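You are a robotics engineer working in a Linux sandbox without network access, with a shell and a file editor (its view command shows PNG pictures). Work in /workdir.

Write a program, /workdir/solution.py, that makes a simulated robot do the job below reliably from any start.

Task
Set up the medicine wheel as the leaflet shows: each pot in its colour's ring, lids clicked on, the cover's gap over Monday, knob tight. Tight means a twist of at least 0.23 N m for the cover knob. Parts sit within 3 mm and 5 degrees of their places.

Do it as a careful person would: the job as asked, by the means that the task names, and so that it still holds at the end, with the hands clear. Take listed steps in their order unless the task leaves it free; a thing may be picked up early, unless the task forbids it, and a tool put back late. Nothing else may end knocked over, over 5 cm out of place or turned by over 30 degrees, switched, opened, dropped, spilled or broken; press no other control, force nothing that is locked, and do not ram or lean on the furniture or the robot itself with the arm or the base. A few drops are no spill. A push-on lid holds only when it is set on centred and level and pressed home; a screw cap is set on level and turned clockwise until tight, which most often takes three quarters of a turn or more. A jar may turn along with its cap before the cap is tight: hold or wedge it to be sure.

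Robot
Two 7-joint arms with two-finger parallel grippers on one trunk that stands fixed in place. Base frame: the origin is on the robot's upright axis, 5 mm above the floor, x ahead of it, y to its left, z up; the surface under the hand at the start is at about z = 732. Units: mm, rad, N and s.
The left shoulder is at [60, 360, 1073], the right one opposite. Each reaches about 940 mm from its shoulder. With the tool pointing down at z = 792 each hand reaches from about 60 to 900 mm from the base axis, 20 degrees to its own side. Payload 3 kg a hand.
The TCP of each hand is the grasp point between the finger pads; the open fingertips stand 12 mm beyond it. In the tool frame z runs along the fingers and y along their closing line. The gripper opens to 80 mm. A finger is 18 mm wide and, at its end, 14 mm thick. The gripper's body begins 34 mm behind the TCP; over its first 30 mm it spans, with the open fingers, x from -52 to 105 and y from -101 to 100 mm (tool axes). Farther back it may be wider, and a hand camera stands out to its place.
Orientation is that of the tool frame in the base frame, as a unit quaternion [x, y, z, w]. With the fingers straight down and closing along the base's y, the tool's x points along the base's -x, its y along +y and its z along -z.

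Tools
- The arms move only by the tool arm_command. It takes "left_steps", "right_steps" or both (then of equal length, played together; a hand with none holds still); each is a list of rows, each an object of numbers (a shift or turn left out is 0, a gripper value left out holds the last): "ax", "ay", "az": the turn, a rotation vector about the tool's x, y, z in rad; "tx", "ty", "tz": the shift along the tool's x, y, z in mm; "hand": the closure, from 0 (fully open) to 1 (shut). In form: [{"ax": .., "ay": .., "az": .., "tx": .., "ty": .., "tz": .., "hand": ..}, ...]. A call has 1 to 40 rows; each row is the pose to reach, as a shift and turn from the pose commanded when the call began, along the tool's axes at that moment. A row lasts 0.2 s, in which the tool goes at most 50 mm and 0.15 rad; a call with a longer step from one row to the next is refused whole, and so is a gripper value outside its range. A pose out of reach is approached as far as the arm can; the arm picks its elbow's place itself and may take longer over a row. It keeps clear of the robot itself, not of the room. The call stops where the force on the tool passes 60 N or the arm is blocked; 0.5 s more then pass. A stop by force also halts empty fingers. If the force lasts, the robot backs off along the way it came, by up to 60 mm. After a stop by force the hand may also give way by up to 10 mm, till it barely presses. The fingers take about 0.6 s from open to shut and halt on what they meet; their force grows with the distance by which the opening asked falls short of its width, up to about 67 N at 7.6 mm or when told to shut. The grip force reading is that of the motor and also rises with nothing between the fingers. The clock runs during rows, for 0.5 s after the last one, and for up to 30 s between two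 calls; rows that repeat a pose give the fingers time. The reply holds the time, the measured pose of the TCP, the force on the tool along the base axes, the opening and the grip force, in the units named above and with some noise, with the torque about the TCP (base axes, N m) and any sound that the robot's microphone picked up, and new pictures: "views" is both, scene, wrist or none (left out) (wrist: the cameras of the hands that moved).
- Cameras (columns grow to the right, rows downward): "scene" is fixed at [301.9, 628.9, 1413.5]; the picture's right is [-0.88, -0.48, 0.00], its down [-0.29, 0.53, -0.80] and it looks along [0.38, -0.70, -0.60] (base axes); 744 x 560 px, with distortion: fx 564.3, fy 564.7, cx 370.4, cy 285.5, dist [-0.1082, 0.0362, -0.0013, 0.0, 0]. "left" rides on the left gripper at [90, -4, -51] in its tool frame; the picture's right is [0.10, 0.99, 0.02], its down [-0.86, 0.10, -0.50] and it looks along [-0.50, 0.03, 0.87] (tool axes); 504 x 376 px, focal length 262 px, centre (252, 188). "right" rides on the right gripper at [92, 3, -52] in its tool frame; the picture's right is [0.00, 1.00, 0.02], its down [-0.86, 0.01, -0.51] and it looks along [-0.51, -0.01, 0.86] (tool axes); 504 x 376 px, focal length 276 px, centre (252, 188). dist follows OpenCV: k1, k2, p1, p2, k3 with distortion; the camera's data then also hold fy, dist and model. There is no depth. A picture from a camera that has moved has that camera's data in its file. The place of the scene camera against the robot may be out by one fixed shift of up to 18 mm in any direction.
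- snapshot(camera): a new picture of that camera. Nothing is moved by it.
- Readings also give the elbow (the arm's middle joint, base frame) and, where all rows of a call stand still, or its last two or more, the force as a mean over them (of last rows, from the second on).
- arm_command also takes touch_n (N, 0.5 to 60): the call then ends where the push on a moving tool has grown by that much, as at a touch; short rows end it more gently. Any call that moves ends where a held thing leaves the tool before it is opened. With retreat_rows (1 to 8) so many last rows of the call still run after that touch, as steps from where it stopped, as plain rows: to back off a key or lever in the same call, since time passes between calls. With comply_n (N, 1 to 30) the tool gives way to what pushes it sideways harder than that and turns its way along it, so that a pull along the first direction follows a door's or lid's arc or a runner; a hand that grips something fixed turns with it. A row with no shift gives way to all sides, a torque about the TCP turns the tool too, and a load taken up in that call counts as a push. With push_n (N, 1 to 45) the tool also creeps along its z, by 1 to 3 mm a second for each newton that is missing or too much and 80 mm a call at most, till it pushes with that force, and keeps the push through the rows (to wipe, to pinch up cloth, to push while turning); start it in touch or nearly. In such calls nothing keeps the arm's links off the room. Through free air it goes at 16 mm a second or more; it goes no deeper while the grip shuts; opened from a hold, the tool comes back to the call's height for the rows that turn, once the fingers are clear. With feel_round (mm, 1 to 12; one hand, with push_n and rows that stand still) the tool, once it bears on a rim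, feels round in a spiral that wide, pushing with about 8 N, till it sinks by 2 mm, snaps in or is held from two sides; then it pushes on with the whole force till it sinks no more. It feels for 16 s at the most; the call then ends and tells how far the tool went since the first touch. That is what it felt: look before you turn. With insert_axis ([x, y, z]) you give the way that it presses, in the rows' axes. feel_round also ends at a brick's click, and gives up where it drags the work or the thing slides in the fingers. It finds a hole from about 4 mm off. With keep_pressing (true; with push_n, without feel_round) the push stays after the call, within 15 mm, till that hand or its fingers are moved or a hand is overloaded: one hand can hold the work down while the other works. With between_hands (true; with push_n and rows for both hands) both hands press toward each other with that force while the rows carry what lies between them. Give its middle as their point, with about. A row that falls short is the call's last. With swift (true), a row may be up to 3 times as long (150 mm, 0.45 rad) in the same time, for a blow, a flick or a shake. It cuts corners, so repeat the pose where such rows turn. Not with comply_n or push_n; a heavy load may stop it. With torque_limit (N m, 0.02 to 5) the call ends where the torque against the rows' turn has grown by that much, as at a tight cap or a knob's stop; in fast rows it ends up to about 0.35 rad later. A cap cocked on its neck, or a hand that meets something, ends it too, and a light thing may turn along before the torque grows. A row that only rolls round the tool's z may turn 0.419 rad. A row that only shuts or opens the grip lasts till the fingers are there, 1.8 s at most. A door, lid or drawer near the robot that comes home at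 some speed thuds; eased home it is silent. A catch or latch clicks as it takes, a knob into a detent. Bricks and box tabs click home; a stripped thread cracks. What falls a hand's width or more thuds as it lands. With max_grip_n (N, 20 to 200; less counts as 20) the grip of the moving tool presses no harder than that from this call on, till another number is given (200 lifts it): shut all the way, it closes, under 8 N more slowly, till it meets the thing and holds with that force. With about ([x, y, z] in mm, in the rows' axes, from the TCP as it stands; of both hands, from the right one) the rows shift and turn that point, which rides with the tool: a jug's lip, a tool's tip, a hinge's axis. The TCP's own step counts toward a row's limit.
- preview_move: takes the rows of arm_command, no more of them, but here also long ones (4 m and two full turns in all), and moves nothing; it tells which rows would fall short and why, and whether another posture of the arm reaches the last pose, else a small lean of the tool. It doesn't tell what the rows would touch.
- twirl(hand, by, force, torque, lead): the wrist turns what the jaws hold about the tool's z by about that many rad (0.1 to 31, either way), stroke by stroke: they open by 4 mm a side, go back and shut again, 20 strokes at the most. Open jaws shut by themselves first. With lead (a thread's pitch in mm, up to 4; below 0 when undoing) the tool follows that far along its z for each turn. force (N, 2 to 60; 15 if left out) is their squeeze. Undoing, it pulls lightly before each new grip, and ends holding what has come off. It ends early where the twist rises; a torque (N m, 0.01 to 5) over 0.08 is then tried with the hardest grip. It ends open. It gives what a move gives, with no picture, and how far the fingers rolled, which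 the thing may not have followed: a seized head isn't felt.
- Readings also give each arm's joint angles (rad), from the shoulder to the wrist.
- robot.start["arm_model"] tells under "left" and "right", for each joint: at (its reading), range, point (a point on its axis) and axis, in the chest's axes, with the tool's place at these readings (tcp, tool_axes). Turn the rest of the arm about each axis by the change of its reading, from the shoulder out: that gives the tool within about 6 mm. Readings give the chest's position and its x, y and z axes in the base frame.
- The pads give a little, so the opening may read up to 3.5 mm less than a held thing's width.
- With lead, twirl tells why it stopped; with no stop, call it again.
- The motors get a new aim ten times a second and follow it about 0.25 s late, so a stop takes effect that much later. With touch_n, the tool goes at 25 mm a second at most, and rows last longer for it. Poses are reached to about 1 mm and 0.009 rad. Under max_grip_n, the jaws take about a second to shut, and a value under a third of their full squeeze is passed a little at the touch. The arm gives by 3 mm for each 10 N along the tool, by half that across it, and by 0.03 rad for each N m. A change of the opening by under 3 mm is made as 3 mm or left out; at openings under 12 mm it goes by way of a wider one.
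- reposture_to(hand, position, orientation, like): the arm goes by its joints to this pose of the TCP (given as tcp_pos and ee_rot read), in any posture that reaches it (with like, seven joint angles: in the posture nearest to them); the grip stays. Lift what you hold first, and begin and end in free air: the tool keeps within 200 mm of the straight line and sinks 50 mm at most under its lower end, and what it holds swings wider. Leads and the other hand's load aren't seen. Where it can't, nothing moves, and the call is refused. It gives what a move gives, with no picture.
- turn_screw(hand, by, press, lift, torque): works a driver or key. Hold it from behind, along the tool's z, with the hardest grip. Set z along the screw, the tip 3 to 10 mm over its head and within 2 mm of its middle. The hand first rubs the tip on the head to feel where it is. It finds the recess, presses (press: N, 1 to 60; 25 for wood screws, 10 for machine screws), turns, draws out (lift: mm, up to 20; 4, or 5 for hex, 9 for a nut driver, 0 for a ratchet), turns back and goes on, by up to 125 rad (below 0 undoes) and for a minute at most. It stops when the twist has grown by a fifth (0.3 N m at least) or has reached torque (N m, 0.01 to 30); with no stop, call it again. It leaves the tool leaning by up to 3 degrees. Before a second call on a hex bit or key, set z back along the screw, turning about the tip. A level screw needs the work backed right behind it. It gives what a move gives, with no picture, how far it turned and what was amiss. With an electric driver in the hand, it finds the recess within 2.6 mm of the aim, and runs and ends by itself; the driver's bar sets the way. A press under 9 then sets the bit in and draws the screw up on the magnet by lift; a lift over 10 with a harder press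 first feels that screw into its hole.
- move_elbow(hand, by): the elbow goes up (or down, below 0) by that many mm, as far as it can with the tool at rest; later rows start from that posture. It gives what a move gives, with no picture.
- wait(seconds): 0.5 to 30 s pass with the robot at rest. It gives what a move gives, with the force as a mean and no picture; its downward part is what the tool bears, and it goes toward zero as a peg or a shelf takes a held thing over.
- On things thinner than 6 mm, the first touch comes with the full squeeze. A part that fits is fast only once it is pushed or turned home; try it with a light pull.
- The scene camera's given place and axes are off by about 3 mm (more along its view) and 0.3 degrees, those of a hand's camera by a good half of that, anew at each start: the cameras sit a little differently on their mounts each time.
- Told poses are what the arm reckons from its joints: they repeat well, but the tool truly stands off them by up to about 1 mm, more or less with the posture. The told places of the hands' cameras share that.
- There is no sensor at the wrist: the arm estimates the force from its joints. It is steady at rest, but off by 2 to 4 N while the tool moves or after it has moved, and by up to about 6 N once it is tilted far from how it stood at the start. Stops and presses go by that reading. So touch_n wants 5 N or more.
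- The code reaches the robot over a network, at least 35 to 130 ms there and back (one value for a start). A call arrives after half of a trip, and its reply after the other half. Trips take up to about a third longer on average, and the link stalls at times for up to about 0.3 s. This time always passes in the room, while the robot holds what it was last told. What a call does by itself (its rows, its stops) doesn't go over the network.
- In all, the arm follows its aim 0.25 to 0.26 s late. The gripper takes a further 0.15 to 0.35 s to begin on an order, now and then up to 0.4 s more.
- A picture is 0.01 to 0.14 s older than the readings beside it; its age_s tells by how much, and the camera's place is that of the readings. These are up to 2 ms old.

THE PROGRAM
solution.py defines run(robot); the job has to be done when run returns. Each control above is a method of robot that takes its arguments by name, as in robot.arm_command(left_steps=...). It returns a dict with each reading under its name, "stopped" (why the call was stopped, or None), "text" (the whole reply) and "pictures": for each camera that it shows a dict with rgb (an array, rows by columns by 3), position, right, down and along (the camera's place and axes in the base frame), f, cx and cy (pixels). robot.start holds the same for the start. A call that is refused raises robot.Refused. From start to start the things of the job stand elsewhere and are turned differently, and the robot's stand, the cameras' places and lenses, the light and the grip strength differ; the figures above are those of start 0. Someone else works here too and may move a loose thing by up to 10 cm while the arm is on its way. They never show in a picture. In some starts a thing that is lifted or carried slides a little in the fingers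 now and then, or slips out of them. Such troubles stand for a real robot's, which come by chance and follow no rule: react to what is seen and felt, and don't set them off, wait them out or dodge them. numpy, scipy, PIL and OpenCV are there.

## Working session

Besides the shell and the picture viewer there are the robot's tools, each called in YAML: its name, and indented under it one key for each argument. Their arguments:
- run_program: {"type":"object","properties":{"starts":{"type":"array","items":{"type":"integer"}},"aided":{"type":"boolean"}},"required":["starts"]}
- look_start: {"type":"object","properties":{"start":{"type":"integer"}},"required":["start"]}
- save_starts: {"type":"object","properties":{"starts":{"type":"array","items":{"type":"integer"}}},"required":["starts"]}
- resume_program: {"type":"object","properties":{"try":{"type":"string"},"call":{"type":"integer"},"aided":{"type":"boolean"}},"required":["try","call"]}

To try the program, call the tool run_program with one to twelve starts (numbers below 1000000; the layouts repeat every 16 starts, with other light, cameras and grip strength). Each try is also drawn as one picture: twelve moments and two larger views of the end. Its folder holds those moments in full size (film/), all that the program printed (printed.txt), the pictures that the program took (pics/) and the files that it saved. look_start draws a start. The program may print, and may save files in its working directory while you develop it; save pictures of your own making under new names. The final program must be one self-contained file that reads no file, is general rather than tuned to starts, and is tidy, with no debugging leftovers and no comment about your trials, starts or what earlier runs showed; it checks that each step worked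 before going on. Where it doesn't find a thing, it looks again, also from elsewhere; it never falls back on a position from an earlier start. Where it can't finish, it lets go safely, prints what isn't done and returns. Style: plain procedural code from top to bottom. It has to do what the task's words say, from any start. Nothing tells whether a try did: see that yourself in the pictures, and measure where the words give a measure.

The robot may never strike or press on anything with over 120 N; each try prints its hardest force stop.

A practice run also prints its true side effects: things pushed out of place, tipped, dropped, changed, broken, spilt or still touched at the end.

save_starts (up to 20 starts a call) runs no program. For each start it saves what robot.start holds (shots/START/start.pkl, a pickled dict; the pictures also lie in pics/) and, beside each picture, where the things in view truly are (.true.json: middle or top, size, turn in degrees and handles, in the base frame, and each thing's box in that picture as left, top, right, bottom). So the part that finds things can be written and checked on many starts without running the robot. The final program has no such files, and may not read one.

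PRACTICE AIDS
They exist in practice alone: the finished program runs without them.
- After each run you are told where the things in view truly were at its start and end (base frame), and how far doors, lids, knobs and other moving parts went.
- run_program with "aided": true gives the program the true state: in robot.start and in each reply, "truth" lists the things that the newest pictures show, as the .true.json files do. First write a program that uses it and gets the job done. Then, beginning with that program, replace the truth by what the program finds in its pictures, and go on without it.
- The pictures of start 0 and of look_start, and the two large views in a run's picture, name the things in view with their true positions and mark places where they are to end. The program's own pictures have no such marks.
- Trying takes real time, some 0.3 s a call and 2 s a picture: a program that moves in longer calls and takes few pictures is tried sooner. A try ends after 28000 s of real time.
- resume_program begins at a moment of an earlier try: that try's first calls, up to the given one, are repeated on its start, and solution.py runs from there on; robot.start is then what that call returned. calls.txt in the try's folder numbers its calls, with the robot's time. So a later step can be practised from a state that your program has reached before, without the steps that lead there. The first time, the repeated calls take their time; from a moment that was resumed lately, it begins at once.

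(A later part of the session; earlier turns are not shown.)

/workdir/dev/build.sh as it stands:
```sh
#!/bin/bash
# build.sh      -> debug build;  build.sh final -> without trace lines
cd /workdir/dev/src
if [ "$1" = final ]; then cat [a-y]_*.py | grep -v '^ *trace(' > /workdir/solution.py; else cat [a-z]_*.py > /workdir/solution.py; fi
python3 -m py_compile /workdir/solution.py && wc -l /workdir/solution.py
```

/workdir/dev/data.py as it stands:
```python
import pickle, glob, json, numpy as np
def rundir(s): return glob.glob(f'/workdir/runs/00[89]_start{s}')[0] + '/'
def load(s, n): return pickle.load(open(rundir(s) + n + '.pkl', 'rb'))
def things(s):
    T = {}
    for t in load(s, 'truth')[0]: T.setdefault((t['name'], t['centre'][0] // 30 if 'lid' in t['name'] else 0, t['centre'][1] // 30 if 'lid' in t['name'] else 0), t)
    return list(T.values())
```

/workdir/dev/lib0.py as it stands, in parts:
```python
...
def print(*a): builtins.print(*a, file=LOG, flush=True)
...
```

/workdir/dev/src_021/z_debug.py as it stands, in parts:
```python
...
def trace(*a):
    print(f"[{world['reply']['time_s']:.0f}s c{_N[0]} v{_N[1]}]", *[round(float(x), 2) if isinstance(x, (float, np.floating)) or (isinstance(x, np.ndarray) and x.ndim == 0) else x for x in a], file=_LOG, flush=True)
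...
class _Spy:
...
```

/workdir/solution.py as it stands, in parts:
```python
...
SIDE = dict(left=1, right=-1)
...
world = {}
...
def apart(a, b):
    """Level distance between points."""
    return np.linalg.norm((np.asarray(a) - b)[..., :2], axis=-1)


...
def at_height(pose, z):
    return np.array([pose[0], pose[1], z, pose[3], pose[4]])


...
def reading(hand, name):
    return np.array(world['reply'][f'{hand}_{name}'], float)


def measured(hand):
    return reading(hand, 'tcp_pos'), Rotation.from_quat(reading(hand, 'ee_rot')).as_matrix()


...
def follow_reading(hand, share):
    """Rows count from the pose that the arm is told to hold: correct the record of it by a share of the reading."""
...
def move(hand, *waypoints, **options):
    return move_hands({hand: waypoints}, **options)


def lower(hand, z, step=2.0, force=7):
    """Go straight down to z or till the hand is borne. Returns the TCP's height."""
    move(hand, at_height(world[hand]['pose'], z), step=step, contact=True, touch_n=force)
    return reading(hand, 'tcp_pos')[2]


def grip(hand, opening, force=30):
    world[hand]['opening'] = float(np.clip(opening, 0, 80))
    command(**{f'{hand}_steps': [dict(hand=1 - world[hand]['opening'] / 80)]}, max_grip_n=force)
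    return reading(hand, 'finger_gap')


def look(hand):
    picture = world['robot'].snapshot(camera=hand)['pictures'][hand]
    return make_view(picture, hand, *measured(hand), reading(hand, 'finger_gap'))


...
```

run_program:
  starts: [216,217,218,219,220,221,222,223]
  aided: false

```text
start 216: the program ran to its end; ended at 869 s after 552 calls; force stops 0; side effects: none; picture: runs/021_start216/film.png
truly, at the start (base frame, mm): medicine wheel base middle [602.0, 35.0, 853.0], turned 35.0 degrees; red pot middle [809.0, 234.0, 823.0], turned -60.0 degrees; orange pot middle [543.0, 400.0, 823.0], turned 95.0 degrees; yellow pot middle [411.0, 440.0, 823.0], turned 66.0 degrees; green pot middle [901.0, 453.0, 823.0], turned 1.0 degrees; blue pot middle [698.0, 259.0, 823.0], turned -38.0 degrees; purple pot middle [621.0, 311.0, 823.0], turned -108.0 degrees; pink pot middle [613.0, 393.0, 823.0], turned 153.0 degrees; centre sleeve middle [494.0, 278.0, 826.0], turned -154.0 degrees; slotted cover middle [900.0, -221.0, 814.0], turned 174.0 degrees; thick washer middle [766.0, -224.0, 808.0], turned 12.0 degrees; pot lid middle [760.0, -122.0, 810.0], turned 113.0 degrees; pot lid middle [671.0, -427.0, 810.0], turned -121.0 degrees; pot lid middle [501.0, -264.0, 810.0], turned -49.0 degrees; pot lid middle [471.0, -350.0, 810.0], turned 135.0 degrees; pot lid middle [803.0, 64.0, 810.0], turned 12.0 degrees
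truly, at the end (base frame, mm): medicine wheel base middle [602.0, 37.0, 853.0], turned 36.0 degrees; red pot middle [637.0, -12.0, 837.0], turned -67.0 degrees; orange pot middle [586.0, -21.0, 837.0], turned 95.0 degrees; yellow pot middle [547.0, 14.0, 837.0], turned 64.0 degrees; blue pot middle [592.0, 97.0, 837.0], turned -38.0 degrees; purple pot middle [642.0, 82.0, 837.0], turned -85.0 degrees; pink pot middle [663.0, 34.0, 837.0], turned 150.0 degrees; centre sleeve middle [602.0, 37.0, 841.0], turned -153.0 degrees; slotted cover middle [600.0, 40.0, 872.0], turned 34.0 degrees; thick washer middle [602.0, 37.0, 886.0], turned 12.0 degrees; pot lid middle [549.0, 66.0, 854.0], turned 114.0 degrees; pot lid middle [592.0, 97.0, 854.0], turned -120.0 degrees; pot lid middle [663.0, 34.0, 854.0], turned -52.0 degrees; pot lid middle [642.0, 82.0, 854.0], turned 138.0 degrees; pot lid middle [586.0, -21.0, 855.0], turned 53.0 degrees; pot lid middle [547.0, 14.0, 854.0], turned 35.0 degrees
The knob took a twist of about 0.79 N m.

start 217: the program ran to its end; ended at 869 s after 584 calls; force stops 0; side effects: none; picture: runs/021_start217/film.png
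truly, at the start (base frame, mm): medicine wheel base middle [571.0, 0.0, 731.0], turned -1.0 degrees; red pot middle [503.0, 232.0, 707.0], turned -125.0 degrees; orange pot middle [590.0, 391.0, 707.0], turned 117.0 degrees; yellow pot middle [459.0, 270.0, 707.0], turned 162.0 degrees; green pot middle [694.0, 164.0, 707.0], turned 117.0 degrees; blue pot middle [582.0, 149.0, 707.0], turned 158.0 degrees; purple pot middle [727.0, -42.0, 707.0], turned 154.0 degrees; pink pot middle [634.0, 432.0, 707.0], turned 45.0 degrees; centre sleeve middle [578.0, 266.0, 710.0], turned -6.0 degrees; slotted cover middle [795.0, -229.0, 699.0], turned -48.0 degrees; thick washer middle [698.0, 7.0, 695.0], turned 38.0 degrees; pot lid middle [736.0, 376.0, 697.0], turned -6.0 degrees; pot lid middle [407.0, -85.0, 697.0], turned 129.0 degrees; pot lid middle [609.0, -194.0, 697.0], turned -94.0 degrees; pot lid middle [556.0, -138.0, 697.0], turned -21.0 degrees; pot lid middle [536.0, -381.0, 697.0], turned 5.0 degrees
truly, at the end (base frame, mm): medicine wheel base middle [573.0, 0.0, 731.0], turned -1.0 degrees; red pot middle [571.0, -59.0, 718.0], turned -123.0 degrees; pink pot middle [618.0, -37.0, 718.0], turned 47.0 degrees; slotted cover middle [573.0, 4.0, 747.0], turned -2.0 degrees; pot lid middle [571.0, -59.0, 732.0], turned -92.0 degrees; cover knob middle [573.0, 0.0, 769.0], turned -178.0 degrees; talc middle [435.0, 457.0, 804.0], turned -15.0 degrees; laundry detergent middle [556.0, 617.0, 826.0], turned -168.0 degrees
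The knob took a twist of about 0.58 N m.

start 218: the program ran to its end; ended at 903 s after 572 calls; force stops 0; side effects: none; picture: runs/021_start218/film.png
truly, at the start (base frame, mm): medicine wheel base middle [617.0, -34.0, 688.0], turned -120.0 degrees; red pot middle [668.0, 224.0, 660.0], turned -31.0 degrees; orange pot middle [548.0, 325.0, 660.0], turned -45.0 degrees; yellow pot middle [450.0, 263.0, 660.0], turned 26.0 degrees; green pot middle [603.0, 156.0, 660.0], turned -65.0 degrees; blue pot middle [725.0, 155.0, 660.0], turned -145.0 degrees; purple pot middle [708.0, 326.0, 660.0], turned -35.0 degrees; pink pot middle [351.0, 54.0, 660.0], turned -123.0 degrees; centre sleeve middle [778.0, 230.0, 663.0], turned 122.0 degrees; slotted cover middle [706.0, -299.0, 652.0], turned -87.0 degrees; thick washer middle [429.0, -429.0, 647.0], turned 25.0 degrees; pot lid middle [475.0, -260.0, 649.0], turned 159.0 degrees; pot lid middle [562.0, -213.0, 649.0], turned -35.0 degrees; pot lid middle [327.0, -202.0, 649.0], turned -117.0 degrees; pot lid middle [557.0, 252.0, 649.0], turned 76.0 degrees; pot lid middle [743.0, 82.0, 649.0], turned 40.0 degrees
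truly, at the end (base frame, mm): medicine wheel base middle [620.0, -34.0, 688.0], turned -118.0 degrees; red pot middle [569.0, -6.0, 673.0], turned -55.0 degrees; orange pot middle [610.0, 24.0, 673.0], turned -9.0 degrees; yellow pot middle [659.0, 10.0, 673.0], turned 23.0 degrees; green pot middle [680.0, -37.0, 673.0], turned -60.0 degrees; blue pot middle [656.0, -82.0, 673.0], turned -144.0 degrees; purple pot middle [605.0, -92.0, 673.0], turned -31.0 degrees; pink pot middle [566.0, -58.0, 673.0], turned -119.0 degrees; centre sleeve middle [620.0, -34.0, 677.0], turned 120.0 degrees; slotted cover middle [624.0, -36.0, 706.0], turned -118.0 degrees; thick washer middle [621.0, -34.0, 718.0], turned 30.0 degrees; pot lid middle [659.0, 10.0, 689.0], turned 159.0 degrees; pot lid middle [605.0, -92.0, 689.0], turned -35.0 degrees; pot lid middle [569.0, -6.0, 689.0], turned -117.0 degrees; pot lid middle [656.0, -82.0, 689.0], turned 82.0 degrees; pot lid middle [566.0, -58.0, 689.0], turned 12.0 degrees
The knob took a twist of about 0.66 N m.

start 219: the program ran to its end; ended at 926 s after 585 calls; force stops 0; side effects: none; picture: runs/021_start219/film.png
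truly, at the start (base frame, mm): medicine wheel base middle [687.0, 72.0, 764.0], turned -15.0 degrees; red pot middle [760.0, 511.0, 735.0], turned -61.0 degrees; orange pot middle [479.0, 211.0, 735.0], turned 15.0 degrees; yellow pot middle [563.0, 333.0, 735.0], turned 150.0 degrees; green pot middle [849.0, 451.0, 735.0], turned 75.0 degrees; blue pot middle [685.0, 505.0, 735.0], turned -92.0 degrees; purple pot middle [419.0, 432.0, 735.0], turned -96.0 degrees; pink pot middle [861.0, 234.0, 735.0], turned 176.0 degrees; centre sleeve middle [808.0, 324.0, 739.0], turned -94.0 degrees; slotted cover middle [896.0, -198.0, 727.0], turned 82.0 degrees; thick washer middle [528.0, -78.0, 722.0], turned -94.0 degrees; pot lid middle [484.0, -376.0, 724.0], turned -28.0 degrees; pot lid middle [748.0, -419.0, 724.0], turned 147.0 degrees; pot lid middle [511.0, -161.0, 724.0], turned -153.0 degrees; pot lid middle [738.0, -289.0, 724.0], turned 41.0 degrees; pot lid middle [714.0, -208.0, 724.0], turned 109.0 degrees
truly, at the end (base frame, mm): medicine wheel base middle [691.0, 72.0, 764.0], turned -15.0 degrees; red pot middle [673.0, 5.0, 749.0], turned -62.0 degrees; orange pot middle [628.0, 43.0, 749.0], turned 15.0 degrees; green pot middle [678.0, 140.0, 749.0], turned 44.0 degrees; blue pot middle [736.0, 125.0, 749.0], turned -94.0 degrees; purple pot middle [760.0, 69.0, 749.0], turned 55.0 degrees; pink pot middle [733.0, 15.0, 749.0], turned -121.0 degrees; centre sleeve middle [691.0, 72.0, 752.0], turned -94.0 degrees; slotted cover middle [692.0, 76.0, 781.0], turned -15.0 degrees; pot lid middle [736.0, 125.0, 764.0], turned 11.0 degrees; pot lid middle [673.0, 5.0, 764.0], turned 149.0 degrees; pot lid middle [760.0, 69.0, 764.0], turned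 -154.0 degrees; pot lid middle [628.0, 43.0, 764.0], turned 77.0 degrees; pot lid middle [678.0, 140.0, 764.0], turned 112.0 degrees; pot lid middle [733.0, 15.0, 764.0], turned 28.0 degrees; pot lid middle [630.0, 104.0, 764.0], turned 4.0 degrees
The knob took a twist of about 0.63 N m.

start 220: the program ran to its end; ended at 979 s after 598 calls; force stops 0; side effects: none; picture: runs/021_start220/film.png
truly, at the start (base frame, mm): medicine wheel base middle [622.0, 113.0, 727.0], turned -92.0 degrees; red pot middle [636.0, 418.0, 697.0], turned 112.0 degrees; orange pot middle [456.0, 96.0, 697.0], turned 4.0 degrees; yellow pot middle [725.0, 396.0, 697.0], turned -40.0 degrees; green pot middle [518.0, 225.0, 697.0], turned 112.0 degrees; blue pot middle [764.0, 149.0, 697.0], turned 30.0 degrees; purple pot middle [383.0, 285.0, 697.0], turned -90.0 degrees; pink pot middle [788.0, 509.0, 697.0], turned -55.0 degrees; centre sleeve middle [545.0, 337.0, 701.0], turned 46.0 degrees; slotted cover middle [812.0, -176.0, 688.0], turned 88.0 degrees; thick washer middle [824.0, -60.0, 683.0], turned -127.0 degrees; pot lid middle [679.0, 273.0, 685.0], turned 97.0 degrees; pot lid middle [705.0, -368.0, 685.0], turned 83.0 degrees; pot lid middle [689.0, -176.0, 685.0], turned 134.0 degrees; pot lid middle [638.0, -58.0, 685.0], turned 8.0 degrees; pot lid middle [527.0, -132.0, 685.0], turned -26.0 degrees
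truly, at the end (base frame, mm): medicine wheel base middle [627.0, 116.0, 727.0], turned -94.0 degrees; red pot middle [562.0, 120.0, 711.0], turned 112.0 degrees; orange pot middle [590.0, 169.0, 711.0], turned 1.0 degrees; yellow pot middle [645.0, 178.0, 711.0], turned -84.0 degrees; green pot middle [686.0, 140.0, 711.0], turned 116.0 degrees; blue pot middle [683.0, 84.0, 711.0], turned 67.0 degrees; purple pot middle [637.0, 52.0, 711.0], turned -90.0 degrees; pink pot middle [583.0, 68.0, 711.0], turned -139.0 degrees; centre sleeve middle [627.0, 116.0, 715.0], turned 40.0 degrees; slotted cover middle [631.0, 116.0, 745.0], turned -92.0 degrees; thick washer middle [627.0, 116.0, 758.0], turned -129.0 degrees; pot lid middle [683.0, 84.0, 727.0], turned 109.0 degrees; pot lid middle [686.0, 140.0, 727.0], turned 100.0 degrees; pot lid middle [645.0, 178.0, 727.0], turned 131.0 degrees; pot lid middle [637.0, 52.0, 727.0], turned 0.0 degrees; pot lid middle [590.0, 169.0, 727.0], turned -30.0 degrees
The washer did not go into its seat; setting it down to take it anew.
The knob took a twist of about 0.63 N m.

start 221: the program ran to its end; ended at 1330 s after 745 calls; force stops 0; side effects: none; picture: runs/021_start221/film.png
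truly, at the start (base frame, mm): medicine wheel base middle [596.0, 22.0, 769.0], turned -92.0 degrees; red pot middle [741.0, 48.0, 741.0], turned 124.0 degrees; orange pot middle [523.0, 227.0, 741.0], turned -78.0 degrees; yellow pot middle [706.0, 149.0, 741.0], turned -132.0 degrees; green pot middle [437.0, 234.0, 741.0], turned -13.0 degrees; blue pot middle [726.0, 344.0, 741.0], turned 109.0 degrees; purple pot middle [417.0, 27.0, 741.0], turned 111.0 degrees; pink pot middle [616.0, 205.0, 741.0], turned 36.0 degrees; centre sleeve middle [684.0, 231.0, 744.0], turned 22.0 degrees; slotted cover middle [740.0, -252.0, 732.0], turned -34.0 degrees; thick washer middle [555.0, -397.0, 728.0], turned -117.0 degrees; pot lid middle [352.0, -180.0, 729.0], turned -138.0 degrees; pot lid middle [454.0, -136.0, 729.0], turned -162.0 degrees; pot lid middle [312.0, -276.0, 729.0], turned 91.0 degrees; pot lid middle [572.0, -299.0, 729.0], turned 88.0 degrees; pot lid middle [466.0, -272.0, 729.0], turned 80.0 degrees
truly, at the end (base frame, mm): medicine wheel base middle [599.0, 23.0, 769.0], turned -92.0 degrees; red pot middle [538.0, 25.0, 754.0], turned 56.0 degrees; yellow pot middle [614.0, 83.0, 754.0], turned -133.0 degrees; green pot middle [655.0, 48.0, 754.0], turned -16.0 degrees; blue pot middle [654.0, -5.0, 754.0], turned 105.0 degrees; purple pot middle [611.0, -37.0, 754.0], turned 109.0 degrees; pink pot middle [559.0, -24.0, 754.0], turned 7.0 degrees; centre sleeve middle [599.0, 24.0, 758.0], turned 23.0 degrees; slotted cover middle [602.0, 23.0, 787.0], turned -92.0 degrees; pot lid middle [559.0, -24.0, 770.0], turned 100.0 degrees; pot lid middle [538.0, 25.0, 770.0], turned -160.0 degrees; pot lid middle [562.0, 72.0, 770.0], turned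 89.0 degrees; pot lid middle [655.0, 48.0, 771.0], turned 87.0 degrees; pot lid middle [614.0, 83.0, 770.0], turned 79.0 degrees; pot lid middle [611.0, -37.0, 770.0], turned -174.0 degrees; pot lid middle [654.0, -5.0, 770.0], turned 102.0 degrees
The knob took a twist of about 0.70 N m.

start 222: the program ran to its end; ended at 898 s after 556 calls; force stops 0; side effects: none; picture: runs/021_start222/film.png
truly, at the start (base frame, mm): medicine wheel base middle [673.0, 58.0, 657.0], turned 68.0 degrees; red pot middle [540.0, 369.0, 632.0], turned -80.0 degrees; orange pot middle [408.0, 381.0, 632.0], turned 73.0 degrees; yellow pot middle [707.0, 325.0, 632.0], turned -132.0 degrees; green pot middle [666.0, 426.0, 632.0], turned -141.0 degrees; blue pot middle [356.0, 69.0, 632.0], turned -10.0 degrees; purple pot middle [363.0, 263.0, 632.0], turned -63.0 degrees; pink pot middle [460.0, 45.0, 632.0], turned 172.0 degrees; centre sleeve middle [520.0, 228.0, 635.0], turned 81.0 degrees; slotted cover middle [823.0, -225.0, 624.0], turned 99.0 degrees; thick washer middle [438.0, -280.0, 620.0], turned -6.0 degrees; pot lid middle [522.0, 102.0, 622.0], turned -34.0 degrees; pot lid middle [455.0, -18.0, 622.0], turned -163.0 degrees; pot lid middle [586.0, 417.0, 622.0], turned -107.0 degrees; pot lid middle [696.0, -441.0, 622.0], turned 107.0 degrees; pot lid middle [494.0, -120.0, 622.0], turned -121.0 degrees
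truly, at the end (base frame, mm): medicine wheel base middle [674.0, 58.0, 657.0], turned 68.0 degrees; red pot middle [733.0, 34.0, 644.0], turned -83.0 degrees; orange pot middle [692.0, -3.0, 644.0], turned 75.0 degrees; yellow pot middle [637.0, 7.0, 644.0], turned 158.0 degrees; green pot middle [610.0, 55.0, 644.0], turned -127.0 degrees; blue pot middle [631.0, 106.0, 644.0], turned -12.0 degrees; purple pot middle [684.0, 121.0, 644.0], turned -67.0 degrees; pink pot middle [730.0, 89.0, 644.0], turned 165.0 degrees; slotted cover middle [670.0, 60.0, 673.0], turned 68.0 degrees; pot lid middle [730.0, 89.0, 659.0], turned -32.0 degrees; pot lid middle [684.0, 121.0, 658.0], turned -162.0 degrees; pot lid middle [692.0, -3.0, 658.0], turned -105.0 degrees; pot lid middle [733.0, 34.0, 658.0], turned -124.0 degrees; pot lid middle [610.0, 55.0, 658.0], turned -111.0 degrees; pot lid middle [637.0, 7.0, 658.0], turned -138.0 degrees; cover knob middle [674.0, 58.0, 696.0], turned -175.0 degrees
The knob took a twist of about 0.77 N m.

start 223: the program ran to its end; ended at 927 s after 601 calls; force stops 0; side effects: none; picture: runs/021_start223/film.png
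truly, at the start (base frame, mm): medicine wheel base middle [703.0, -127.0, 839.0], turned 96.0 degrees; red pot middle [689.0, 57.0, 810.0], turned -145.0 degrees; orange pot middle [714.0, 202.0, 810.0], turned -156.0 degrees; yellow pot middle [486.0, -53.0, 810.0], turned -142.0 degrees; green pot middle [455.0, 133.0, 810.0], turned -172.0 degrees; blue pot middle [820.0, 239.0, 810.0], turned 102.0 degrees; purple pot middle [822.0, 113.0, 810.0], turned 84.0 degrees; pink pot middle [627.0, 294.0, 810.0], turned -154.0 degrees; centre sleeve middle [561.0, 43.0, 814.0], turned -108.0 degrees; slotted cover middle [814.0, -479.0, 801.0], turned -141.0 degrees; thick washer middle [755.0, 33.0, 796.0], turned 76.0 degrees; pot lid middle [444.0, -531.0, 798.0], turned -107.0 degrees; pot lid middle [588.0, -457.0, 798.0], turned 167.0 degrees; pot lid middle [633.0, -393.0, 798.0], turned 145.0 degrees; pot lid middle [603.0, -295.0, 798.0], turned 6.0 degrees; pot lid middle [496.0, -285.0, 798.0], turned 0.0 degrees
truly, at the end (base frame, mm): medicine wheel base middle [703.0, -127.0, 839.0], turned 97.0 degrees; red pot middle [769.0, -120.0, 824.0], turned -142.0 degrees; yellow pot middle [696.0, -192.0, 824.0], turned -175.0 degrees; green pot middle [648.0, -161.0, 824.0], turned -173.0 degrees; blue pot middle [642.0, -105.0, 824.0], turned 101.0 degrees; slotted cover middle [699.0, -127.0, 857.0], turned 97.0 degrees; thick washer middle [704.0, -126.0, 870.0], turned 88.0 degrees; pot lid middle [696.0, -192.0, 840.0], turned 164.0 degrees; pot lid middle [642.0, -105.0, 840.0], turned 147.0 degrees; pot lid middle [648.0, -161.0, 840.0], turned 9.0 degrees; pot lid middle [769.0, -120.0, 840.0], turned 175.0 degrees; cover knob middle [703.0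, -127.0, 883.0], turned 163.0 degrees; dog food can middle [495.0, 400.0, 850.0], turned -177.0 degrees
The knob took a twist of about 0.56 N m.
```

```bash
cd /workdir/runs/021_start221; cat pics/100_*.json 2>/dev/null | head -c 600; ls pics | sed -n 200,204p; python3 - <<'E'
import glob,json
fs=sorted(glob.glob('pics/*.json'),key=lambda f:int(f.split('/')[1].split('_')[0]))
print(open(fs[80]).read())
for k,f in enumerate(fs):
    if k<62: continue
    j=json.load(open(f)); p=j.get('position')
    print(f[5:-5][:5],[round(x) for x in p],end='; ')
E
```

```text
{"position": [537.0, 62.5, 1010.8], "right": [0.5761, 0.8133, 0.082], "down": [0.651, -0.5171, 0.5557], "along": [0.4944, -0.2667, -0.8273], "f": 277.6, "cx": 252.0, "cy": 188.0, "age_s": 0.046}277_left.png
283_left.json
283_left.png
291_left.json
291_left.png
{"position": [653.1, 78.2, 916.3], "right": [0.995, -0.0461, 0.0875], "down": [-0.087, -0.8296, 0.5516], "along": [0.0472, -0.5564, -0.8295], "f": 277.6, "cx": 252.0, "cy": 188.0, "age_s": 0.04}
131_r [352, -34, 836]; 138_r [546, -102, 908]; 140_r [545, -101, 836]; 145_r [545, -102, 915]; 148_r [380, 164, 896]; 150_r [382, 164, 836]; 156_r [594, -21, 909]; 159_r [594, -20, 837]; 164_r [594, -21, 914]; 167_r [487, 145, 895]; 169_r [488, 145, 836]; 175_r [526, -12, 910]; 177_r [528, -12, 837]; 183_r [528, -13, 915]; 189_l [731, 429, 896]; 191_l [732, 427, 838]; 198_l [654, 77, 910]; 200_l [653, 78, 837]; 205_l [653, 78, 916]; 208_l [644, 206, 895]; 210_l [643, 205, 837]; 216_l [552, 141, 910]; 218_l [552, 141, 837]; 224_l [550, 140, 915]; 226_l [543, 163, 897]; 228_l [543, 163, 837]; 235_l [472, -25, 912]; 237_l [472, -25, 839]; 242_l [472, -25, 916]; 244_l [658, 58, 897]; 246_l [658, 57, 836]; 253_l [503, 101, 911]; 255_l [503, 101, 836]; 263_l [503, 101,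 917]; 266_l [346, -201, 896]; 268_l [346, -200, 815]; 275_l [596, 147, 895]; 277_l [596, 147, 845]; 283_l [595, 147, 916]; 291_l [397, -110, 896]; 293_l [398, -109, 814]; 301_l [580, 95, 894]; 303_l [582, 95, 845]; 308_l [581, 95, 915]; 311_l [672, -61, 1047]; 313_l [630, 154, 1047]; 315_l [414, 131, 1047]; 316_l [414, 131, 1047]; 318_l [615, -106, 926]; 321_l [602, 30, 927]; 323_l [465, 31, 926]; 325_l [453, -108, 926]; 327_l [673, -61, 1047]; 329_l [631, 154, 1047]; 332_l [412, 131, 1047]; 333_l [412, 131, 1047]; 335_l [746, 59, 919]; 337_l [696, 188, 919]; 339_l [563, 148, 919]; 341_l [591, 13, 919]; 345_l [673, -60, 1048]; 347_l [631, 155, 1046]; 349_l [414, 132, 1046]; 350_l [414, 132, 1046]; 356_r [639, -174, 910]; 358_r [574, -303, 910]; 360_r [439, -251, 909]; 362_r [481, -112, 909]; 365_r [499, 306, 1045]; 368_r [544, 84, 1045]; 370_r [328, 20, 1045]; 372_r [308, 331, 1045]; 374_r [575, 144, 914]; 376_r [576, -2, 915]; 379_r [430, -14, 915]; 381_r [404, 128, 915]; 383_r [551, -96, 1045]; 385_r [485, -314, 1046]; 387_r [265, -269, 1045]; 388_r [265, -269, 1045]; 391_r [566, -252, 912]; 393_r [488, -374, 911]; 395_r [359, -308, 911]; 397_r [414, -174, 911]; 402_l [889, 137, 1048]; 404_l [778, 324, 1047]; 407_l [580, 230, 1047]; 409_l [714, 10, 1047]; 411_l [716, 86, 914]; 413_l [664, 213, 914]; 415_l [533, 172, 914]; 417_l [563, 37, 914]; 423_r [893, -135, 1045]; 425_r [780, -331, 1045]; 427_r [577, -235, 1045]; 429_r [710, -6, 1044]; 432_r [922, -192, 946]; 434_r [843, -313, 906]; 436_r [715, -244, 904]; 438_r [774, -111, 985]; 455_r [513, -144, 1046]; 457_r [439, -358, 1046]; 459_r [220, -302, 1126]; 460_r [220, -302, 1126]; 462_r [466, -183, 918]; 465_r [414, -319, 917]; 467_r [275, -279, 1038]; 469_r [301, -137, 957]; 479_r [517, -164, 1045]; 482_r [433, -375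, 1045]; 484_r [216, -310, 1126]; 485_r [217, -310, 1126]; 487_r [461, -195, 906]; 489_r [406, -330, 986]; 491_r [268, -288, 1025]; 493_r [298, -145, 986]; 495_r [272, -223, 895]; 497_r [272, -222, 813]; 505_r [467, -14, 894]; 507_r [468, -16, 845]; 512_r [467, -15, 914]; 519_r [412, -215, 894]; 521_r [414, -218, 812]; 528_r [498, -57, 894]; 530_r [498, -57, 844]; 538_r [499, -58, 915]; 541_r [497, -251, 896]; 543_r [496, -250, 813]; 550_r [581, 98, 893]; 552_r [580, 97, 845]; 557_r [579, 97, 914]; 563_r [395, -218, 894]; 565_r [395, -218, 813]; 573_r [540, 138, 894]; 575_r [542, 138, 844]; 580_r [542, 137, 914]; 587_r [533, -301, 895]; 589_r [533, -301, 812]; 596_r [657, -95, 895]; 598_r [658, -95, 846]; 606_r [656, -96, 914]; 618_l [513, 304, 896]; 620_l [515, 304, 814]; 627_l [540, -88, 896]; 629_l [540, -87, 846]; 637_l [541, -87, 916]; 644_l [605, 263, 896]; 646_l [607, 262, 843]; 653_l [519, 56, 921]; 655_l [519, 56, 916]; 660_l [519, 56, 916]; 665_r [676, -321, 895]; 667_r [677, -321, 819]; 673_r [507, 39, 898]; 679_r [508, 40, 916]; 681_r [412, 42, 946]; 682_r [412, 42, 946]; 684_r [471, -428, 894]; 686_r [472, -428, 809]; 694_r [514, -10, 892]; 696_r [515, -10, 887]; 704_r [514, -11, 915]; 706_r [499, -216, 895]; 708_r [500, -215, 820]; 715_r [657, 88, 894]; 717_r [656, 88, 888]; 725_r [533, 84, 915]; 729_r [658, 87, 930]; 797_r [539, -25, 975]; 799_r [442, -53, 946]; 800_r [442, -53, 946]; 
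```

View /workdir/runs/021_start221/film.png

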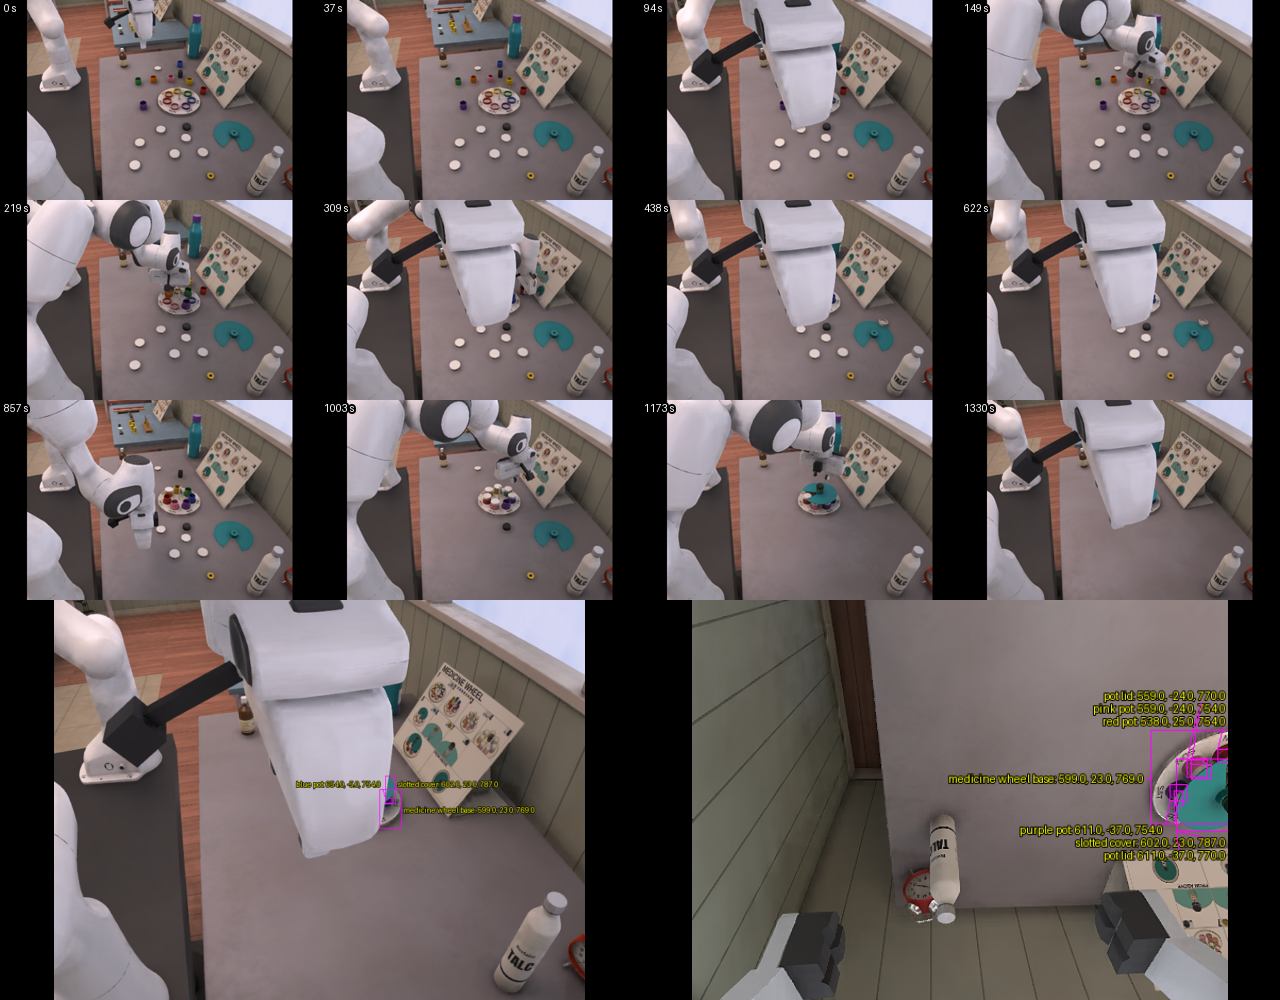

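```bash
cd /workdir/runs/021_start221; python3 - <<'E'
from PIL import Image
import glob
ns=[293,301,303,308,311,335]
W=Image.new('RGB',(504*3,376*2))
for k,n in enumerate(ns): W.paste(Image.open(glob.glob(f'pics/{n}_*.png')[0]).convert('RGB'),(k%3*504,k//3*376))
W.save('/workdir/dev/m.png')
E
awk '{printf "%s:%s%s ", $1,$2, ($4=="snapshot"?"S":($4=="reposture_to"?"R":""))}' calls.txt | tr ' ' '\n' | sed -n 255,305p | tr '\n' ' '
```

```text
255:358.3 256:359.4 257:360.4 258:368.1 259:368.2S 260:369.3 261:369.4S 262:370.1 263:373.3 264:374.0 265:375.6 266:377.2 267:379.9 268:380.0S 269:381.4 270:381.4S 271:382.2 272:384.3 273:385.4 274:386.8 275:386.8S 276:390.5 277:390.5S 278:394.1 279:394.1S 280:397.7 281:397.7S 282:397.8S 283:409.4 284:409.5S 285:413.0 286:413.1S 287:416.6 288:416.7S 289:420.2 290:420.3S 291:430.4 292:430.4S 293:434.0 294:434.1S 295:437.6 296:437.7S 297:437.7S 298:449.5 299:449.6S 300:453.1 301:453.2S 302:456.7 303:456.8S 304:460.4 305:460.4S 
```

View /workdir/dev/m.png

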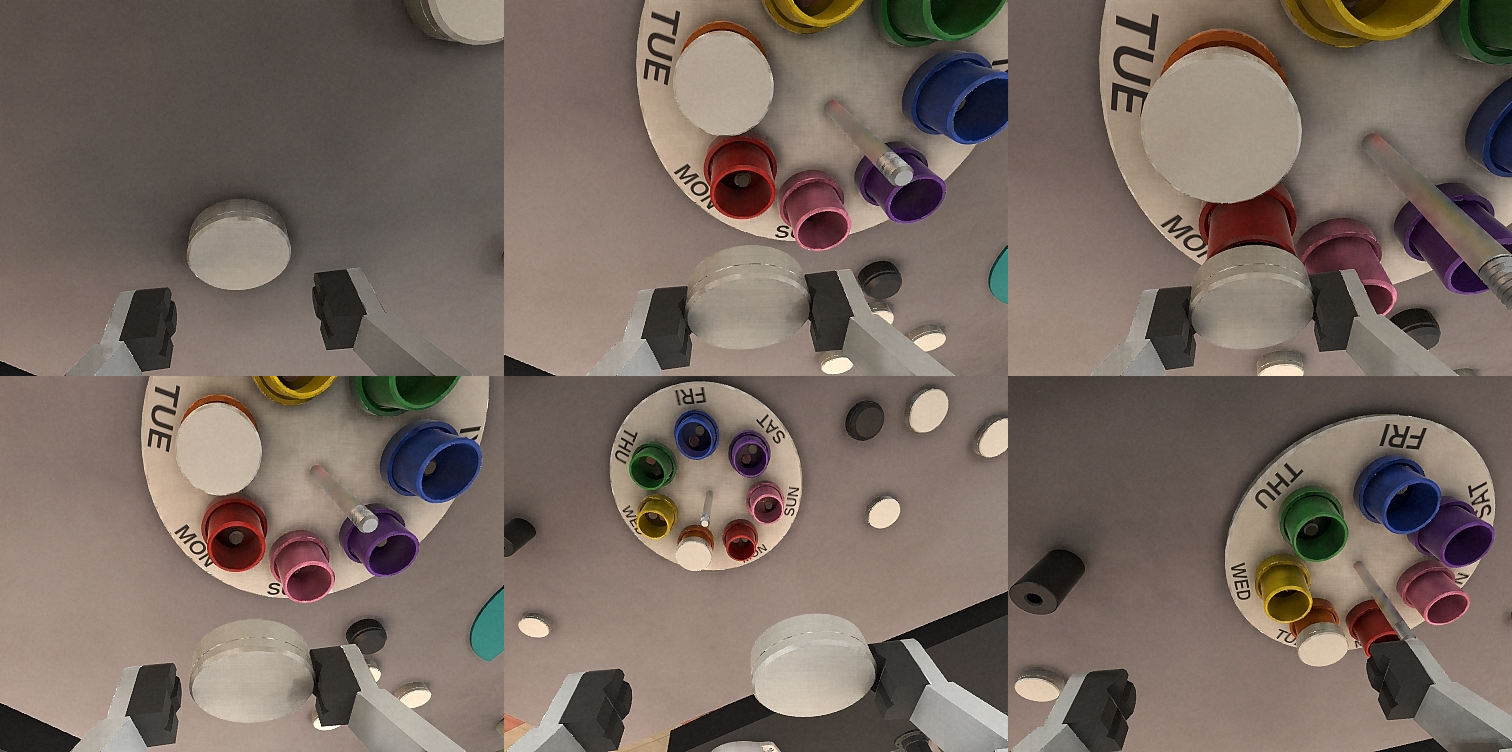

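```bash
cd /workdir/dev && cat > x5.py <<'E'

def run(robot):
    robot = _Spy(robot)
    world.clear()
    world.update(robot=robot, reply=robot.start, clicked=False, busy='left', parts=[], scale=np.ones(2), mount={h: np.zeros(6) for h in SIDE})
    for hand in SIDE:
        world[hand] = dict(pose=np.zeros(5), opening=0.0, load=None)
        follow_reading(hand, 1)
    hand = 'left'
    pose = world[hand]['pose'].copy()
    def say(tag):
        look(hand)
        tcp = reading(hand, 'tcp_pos')
        near = [(t['name'], np.array(t['centre']) - tcp, t['tilt']) for t in world['truth'] if apart(t['centre'], tcp) < 35]
        trace(tag, tcp, 'gap', reading(hand, 'finger_gap'), 'ff', reading(hand, 'finger_force'), reading(hand, 'wrist_force'), near)
    say('start')
    exec(open('/workdir/dev/x5b.py').read(), globals(), locals()) if False else None
    grip(hand, 47); say('opened')
    move(hand, at_height(pose, pose[2] + 12)); say('up')
    move(hand, at_height(pose, pose[2] + 70), step=25); say('up')
    move(hand, at_height(pose, pose[2] + 12)); grip(hand, 0); say('regripped')
    lower(hand, pose[2] - 8); say('down')
    grip(hand, 47); say('opened')
    move(hand, at_height(pose, pose[2] + 12)); say('up')
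E
sed -i '/x5b/d' x5.py; ./build.sh && cat x5.py >> ../solution.py
```

```text
1597 /workdir/solution.py
```

resume_program:
  try: "021_start221"
  call: 272
  aided: true

```text
start 221: the program ran to its end; ended at 394 s after 16 calls; force stops 0; side effects: the hand isn't clear of week mon lid; picture: runs/022_start221/film.png
truly, at the start (base frame, mm): medicine wheel base middle [596.0, 22.0, 769.0], turned -92.0 degrees; red pot middle [741.0, 48.0, 741.0], turned 124.0 degrees; orange pot middle [523.0, 227.0, 741.0], turned -78.0 degrees; yellow pot middle [706.0, 149.0, 741.0], turned -132.0 degrees; green pot middle [437.0, 234.0, 741.0], turned -13.0 degrees; blue pot middle [726.0, 344.0, 741.0], turned 109.0 degrees; purple pot middle [417.0, 27.0, 741.0], turned 111.0 degrees; pink pot middle [616.0, 205.0, 741.0], turned 36.0 degrees; centre sleeve middle [684.0, 231.0, 744.0], turned 22.0 degrees; slotted cover middle [740.0, -252.0, 732.0], turned -34.0 degrees; thick washer middle [555.0, -397.0, 728.0], turned -117.0 degrees; pot lid middle [352.0, -180.0, 729.0], turned -138.0 degrees; pot lid middle [454.0, -136.0, 729.0], turned -162.0 degrees; pot lid middle [312.0, -276.0, 729.0], turned 91.0 degrees; pot lid middle [572.0, -299.0, 729.0], turned 88.0 degrees; pot lid middle [466.0, -272.0, 729.0], turned 80.0 degrees
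truly, at the end (base frame, mm): medicine wheel base middle [596.0, 22.0, 769.0], turned -92.0 degrees; red pot middle [534.0, 24.0, 754.0], turned 63.0 degrees; yellow pot middle [612.0, 82.0, 754.0], turned -134.0 degrees; green pot middle [653.0, 47.0, 754.0], turned -16.0 degrees; blue pot middle [651.0, -6.0, 754.0], turned 111.0 degrees; purple pot middle [609.0, -38.0, 754.0], turned 113.0 degrees; pink pot middle [557.0, -25.0, 754.0], turned 7.0 degrees; slotted cover middle [740.0, -252.0, 732.0], turned -34.0 degrees; thick washer middle [555.0, -397.0, 728.0], turned -117.0 degrees; pot lid middle [535.0, 24.0, 771.0], turned -137.0 degrees; pot lid middle [454.0, -136.0, 729.0], turned -162.0 degrees; pot lid middle [559.0, 71.0, 770.0], turned 89.0 degrees; pot lid middle [572.0, -299.0, 729.0], turned 88.0 degrees; pot lid middle [466.0, -272.0, 729.0], turned 80.0 degrees; pot lid middle [537.0, -212.0, 729.0], turned 96.0 degrees; cover knob middle [565.0, -154.0, 733.0], turned -91.0 degrees
```

```bash
cd /workdir/runs; cat 022_start221/log.txt | cut -c1-260
```

```text
[384s c1 v1] start [535.5  24.  778.7] gap 37.7 ff 31.4 [0.3 0.3 0.4] [('red pot', array([ -0.5,   0. , -24.7]), 0), ('pot lid', array([ 0.5,  0. , -7.7]), 0)]
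[386s c3 v2] opened [534.6  24.3 778.8] gap 46.9 ff 0.2 [ 0.2  0.5 -0.5] [('red pot', array([  0.4,  -0.3, -24.8]), 0), ('pot lid', array([ 0.4, -0.3, -7.8]), 0)]
[386s c5 v3] up [534.4  24.7 790.1] gap 46.9 ff 0.0 [-1.2  0.5 -0.3] [('red pot', array([  0.6,  -0.7, -36.1]), 0), ('pot lid', array([  0.6,  -0.7, -19.1]), 0)]
[388s c7 v4] up [535.1  24.4 848.7] gap 46.9 ff 0.1 [ 0.7 -1.6 -1.7] [('red pot', array([ -0.1,  -0.4, -94.7]), 0), ('pot lid', array([ -0.1,  -0.4, -77.7]), 0)]
[390s c10 v5] regripped [535.3  24.1 790.1] gap 0.0 ff 23.3 [ 0.5  1.4 -0.6] [('red pot', array([ -0.3,  -0.1, -36.1]), 0), ('pot lid', array([ -0.3,  -0.1, -19.1]), 0)]
[392s c12 v6] down [536.5  23.5 788.1] gap 0.0 ff 22.9 [0.3 1.1 0.5] [('red pot', array([ -1.5,   0.5, -34.1]), 0), ('pot lid', array([ -1.5,   0.5, -17.1]), 0)]
[393s c14 v7] opened [535.7  23.9 788.1] gap 47.3 ff 0.1 [ 1.4  0.8 -0.5] [('red pot', array([ -1.7,   0.1, -34.1]), 0), ('pot lid', array([ -0.7,   0.1, -17.1]), 0)]
[394s c16 v8] up [535.6  23.9 790.5] gap 47.3 ff 0.1 [ 1.2  0.4 -0.9] [('red pot', array([ -1.6,   0.1, -36.5]), 0), ('pot lid', array([ -0.6,   0.1, -19.5]), 0)]
```

```bash
cd /workdir/dev && python3 - <<'E'
s=open('x5.py').read()
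s=s[:s.index("    say('start')")]+'''    say('start')
    for t in world['truth']:
        if t['name'] == 'pot lid' and t['centre'][2] > 800: trace(t, (np.array(t['centre']) - measured(hand)[0]) @ measured(hand)[1])
    world[hand]['opening'] = 44.2
    move(hand, at_height(pose, 790), step=25); say('down')
    grip(hand, 0); say('regripped')
    lower(hand, 770); say('down')
    grip(hand, 44.2); say('opened')
    move(hand, at_height(pose, 800)); say('up')
'''
open('x5.py','w').write(s)
E
./build.sh && cat x5.py >> ../solution.py
```

```text
1597 /workdir/solution.py
```

resume_program:
  try: "021_start221"
  call: 274
  aided: true

```text
start 221: the program ran to its end; ended at 394 s after 11 calls; force stops 0; side effects: the hand isn't clear of week mon lid; picture: runs/023_start221/film.png
truly, at the start (base frame, mm): medicine wheel base middle [596.0, 22.0, 769.0], turned -92.0 degrees; red pot middle [741.0, 48.0, 741.0], turned 124.0 degrees; orange pot middle [523.0, 227.0, 741.0], turned -78.0 degrees; yellow pot middle [706.0, 149.0, 741.0], turned -132.0 degrees; green pot middle [437.0, 234.0, 741.0], turned -13.0 degrees; blue pot middle [726.0, 344.0, 741.0], turned 109.0 degrees; purple pot middle [417.0, 27.0, 741.0], turned 111.0 degrees; pink pot middle [616.0, 205.0, 741.0], turned 36.0 degrees; centre sleeve middle [684.0, 231.0, 744.0], turned 22.0 degrees; slotted cover middle [740.0, -252.0, 732.0], turned -34.0 degrees; thick washer middle [555.0, -397.0, 728.0], turned -117.0 degrees; pot lid middle [352.0, -180.0, 729.0], turned -138.0 degrees; pot lid middle [454.0, -136.0, 729.0], turned -162.0 degrees; pot lid middle [312.0, -276.0, 729.0], turned 91.0 degrees; pot lid middle [572.0, -299.0, 729.0], turned 88.0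 degrees; pot lid middle [466.0, -272.0, 729.0], turned 80.0 degrees
truly, at the end (base frame, mm): medicine wheel base middle [596.0, 22.0, 769.0], turned -92.0 degrees; red pot middle [535.0, 24.0, 754.0], turned 63.0 degrees; yellow pot middle [612.0, 82.0, 754.0], turned -134.0 degrees; green pot middle [653.0, 47.0, 754.0], turned -16.0 degrees; blue pot middle [651.0, -6.0, 754.0], turned 111.0 degrees; purple pot middle [609.0, -38.0, 754.0], turned 113.0 degrees; pink pot middle [557.0, -25.0, 754.0], turned 7.0 degrees; slotted cover middle [740.0, -252.0, 732.0], turned -34.0 degrees; thick washer middle [555.0, -397.0, 728.0], turned -117.0 degrees; pot lid middle [536.0, 24.0, 771.0], turned -139.0 degrees; pot lid middle [454.0, -136.0, 729.0], turned -162.0 degrees; pot lid middle [559.0, 71.0, 770.0], turned 89.0 degrees; pot lid middle [572.0, -299.0, 729.0], turned 88.0 degrees; pot lid middle [466.0, -272.0, 729.0], turned 80.0 degrees; pot lid middle [537.0, -212.0, 729.0], turned 96.0 degrees; cover knob middle [565.0, -154.0, 733.0], turned -91.0 degrees
```

```bash
cd /workdir/runs; cat 023_start221/log.txt | cut -c1-260
```

```text
[387s c1 v1] start [534.7  24.8 862.3] gap 43.9 ff 0.1 [ 1.7 -0.3 -1. ] [('red pot', array([   0.3,   -0.8, -108.3]), 0), ('pot lid', array([ 2.3, -1.8, -8.3]), 2)]
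[387s c1 v1] {'name': 'pot lid', 'centre': [537.0, 23.0, 854.0], 'size': [39.0, 39.0, 11.0], 'yaw': -140.0, 'tilt': 2, 'foot_top_z': [847.0, 860.0]} [-0.31  2.91  8.3 ]
[388s c3 v2] down [535.2  24.6 790.2] gap 43.9 ff 0.0 [ 0.9  0.  -1.7] [('red pot', array([ -0.2,  -0.6, -36.2]), 0), ('pot lid', array([ 2.8, -1.6, -8.2]), 2)]
[390s c5 v3] regripped [535.2  24.6 790.2] gap 38.1 ff 31.9 [ 1.1  0.  -1.6] [('red pot', array([ -0.2,  -0.6, -36.2]), 0), ('pot lid', array([-0.2, -0.6, -9.2]), 3)]
[392s c7 v4] down [535.1  24.1 779.9] gap 38.1 ff 31.7 [-0.9  1.3  1. ] [('red pot', array([ -0.1,  -0.1, -25.9]), 0), ('pot lid', array([-0.1, -0.1, -8.9]), 2)]
[393s c9 v5] opened [535.4  25.  778.9] gap 43.9 ff 0.0 [-0.3  0.8 -1. ] [('red pot', array([ -0.4,  -1. , -24.9]), 0), ('pot lid', array([ 0.6, -1. , -7.9]), 0)]
[394s c11 v6] up [534.7  24.6 798.8] gap 43.9 ff 0.0 [ 1.1 -0.8 -1.4] [('red pot', array([  0.3,  -0.6, -44.8]), 0), ('pot lid', array([  1.3,  -0.6, -27.8]), 0)]
```

```bash
cd /workdir/dev && cat lib.py | head -30; grep -h "slide" ../runs/018_*/log.txt | awk '{k=$5; v=$7; if(!(k in mn)||v<mn[k])mn[k]=v; s[k]+=v; n[k]++} END{for(k in n) print k, mn[k], s[k]/n[k]}'; grep -m3 "hold\|sits" ../runs/018_start97/log.txt
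```

```text
import glob, pickle, time, sys
exec(''.join(open(f).read() for f in sorted(glob.glob('/workdir/dev/src/[a-y]_*.py'))))
from data import load, things, rundir
def mk(s,n):
    p=load(s,n); return make_view(p,{'l':'left','r':'right'}[n[1]],p['tcp'],p['R'],80)
def begin(s):
    st=load(s,'start'); world.clear()
    world.update(mount=dict(left=np.zeros(6),right=np.zeros(6)),parts=[],scale=np.ones(2),table=(st['left_tcp_pos'][2]+st['right_tcp_pos'][2])/2-330)
    return [mk(s,f's{h}{k}') for k in range(6) for h in 'lr']
NAME={'lid':'pot lid','sleeve':'centre sleeve','cover':'slotted cover','washer':'thick washer','knob':'cover knob','wheel':'medicine wheel base',**{d:d+' pot' for d in DAYS}}
def show(v,items,sc=2):
    im=cv2.resize(np.clip(v['rgb']*1.3,0,255).astype(np.uint8),None,fx=sc,fy=sc,interpolation=cv2.INTER_CUBIC)
    im[cv2.resize(v['free'],None,fx=sc,fy=sc)==0,2]//=2
    for kind,place,turn in items:
        px,n,c=drawn(v,kind,place,turn); o,f,sh=edge_offsets(v,px,n,c,3)
        for u,a,b,d in zip(px,o,f,sh):
            if d: cv2.circle(im,tuple(((u+.5)*sc-.5).round().astype(int)),1,(0,255,0) if b and abs(a)<1 else (255,0,255),-1)
    return im

def begin2(s):
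    raw,T,z=pickle.load(open(glob.glob(f'/workdir/runs/*_start{s}/scan.pkl')[-1],'rb')); world.clear()
    world.update(mount=dict(left=np.zeros(6),right=np.zeros(6)),parts=[],scale=np.ones(2),table=z,high=z+430)
    V=[make_view(*r) for r in raw[:48]]; tr=[]
    for k in range(0,len(V),6): tr+=zip(V[k+2:k+4],V[k:k+2],V[k+4:k+6])
    return tr,T
def topmap(P,T,z0):
    im=np.zeros((500,800,3),np.uint8); P=P[np.argsort(P[:,2])]; P=P[(P[:,2]>z0-12)&(abs(P[:,1])<799)&(abs(P[:,0]-650)<499)]
    c=cv2.applyColorMap(np.clip((P[:,2]-z0)/320*235+20,0,255).astype(np.uint8)[:,None],cv2.COLORMAP_TURBO)[:,0,::-1]; c[P[:,2]<z0+15]=60
    for d in ((0,0),(0,1),(1,0),(1,1)): im[np.clip(((1150-P[:,0])/2).astype(int)+d[0],0,499),np.clip(((800-P[:,1])/2).astype(int)+d[1],0,799)]=c
    for t in T:
orange 0.62 0.856
washer 0.79 0.907778
purple 0.53 0.813333
lid 0.65 0.836667
red 0.55 0.806667
yellow 0.6 0.881111
pink 0.5 0.795556
knob 0.58 0.651111
cover 0.47 0.643333
sleeve 0.75 0.826667
green 0.55 0.798889
blue 0.56 0.851111
[163s c116 v61] hold pink [ 0.2 -0.  30.2  0. ]  0.0 -0.94
[177s c126 v64] sits pink [0.5  0.36 0.  ] 0.67 -4.13
[190s c134 v67] hold red [ 0.28  0.   30.4   0.  ]  0.0 -0.94
```

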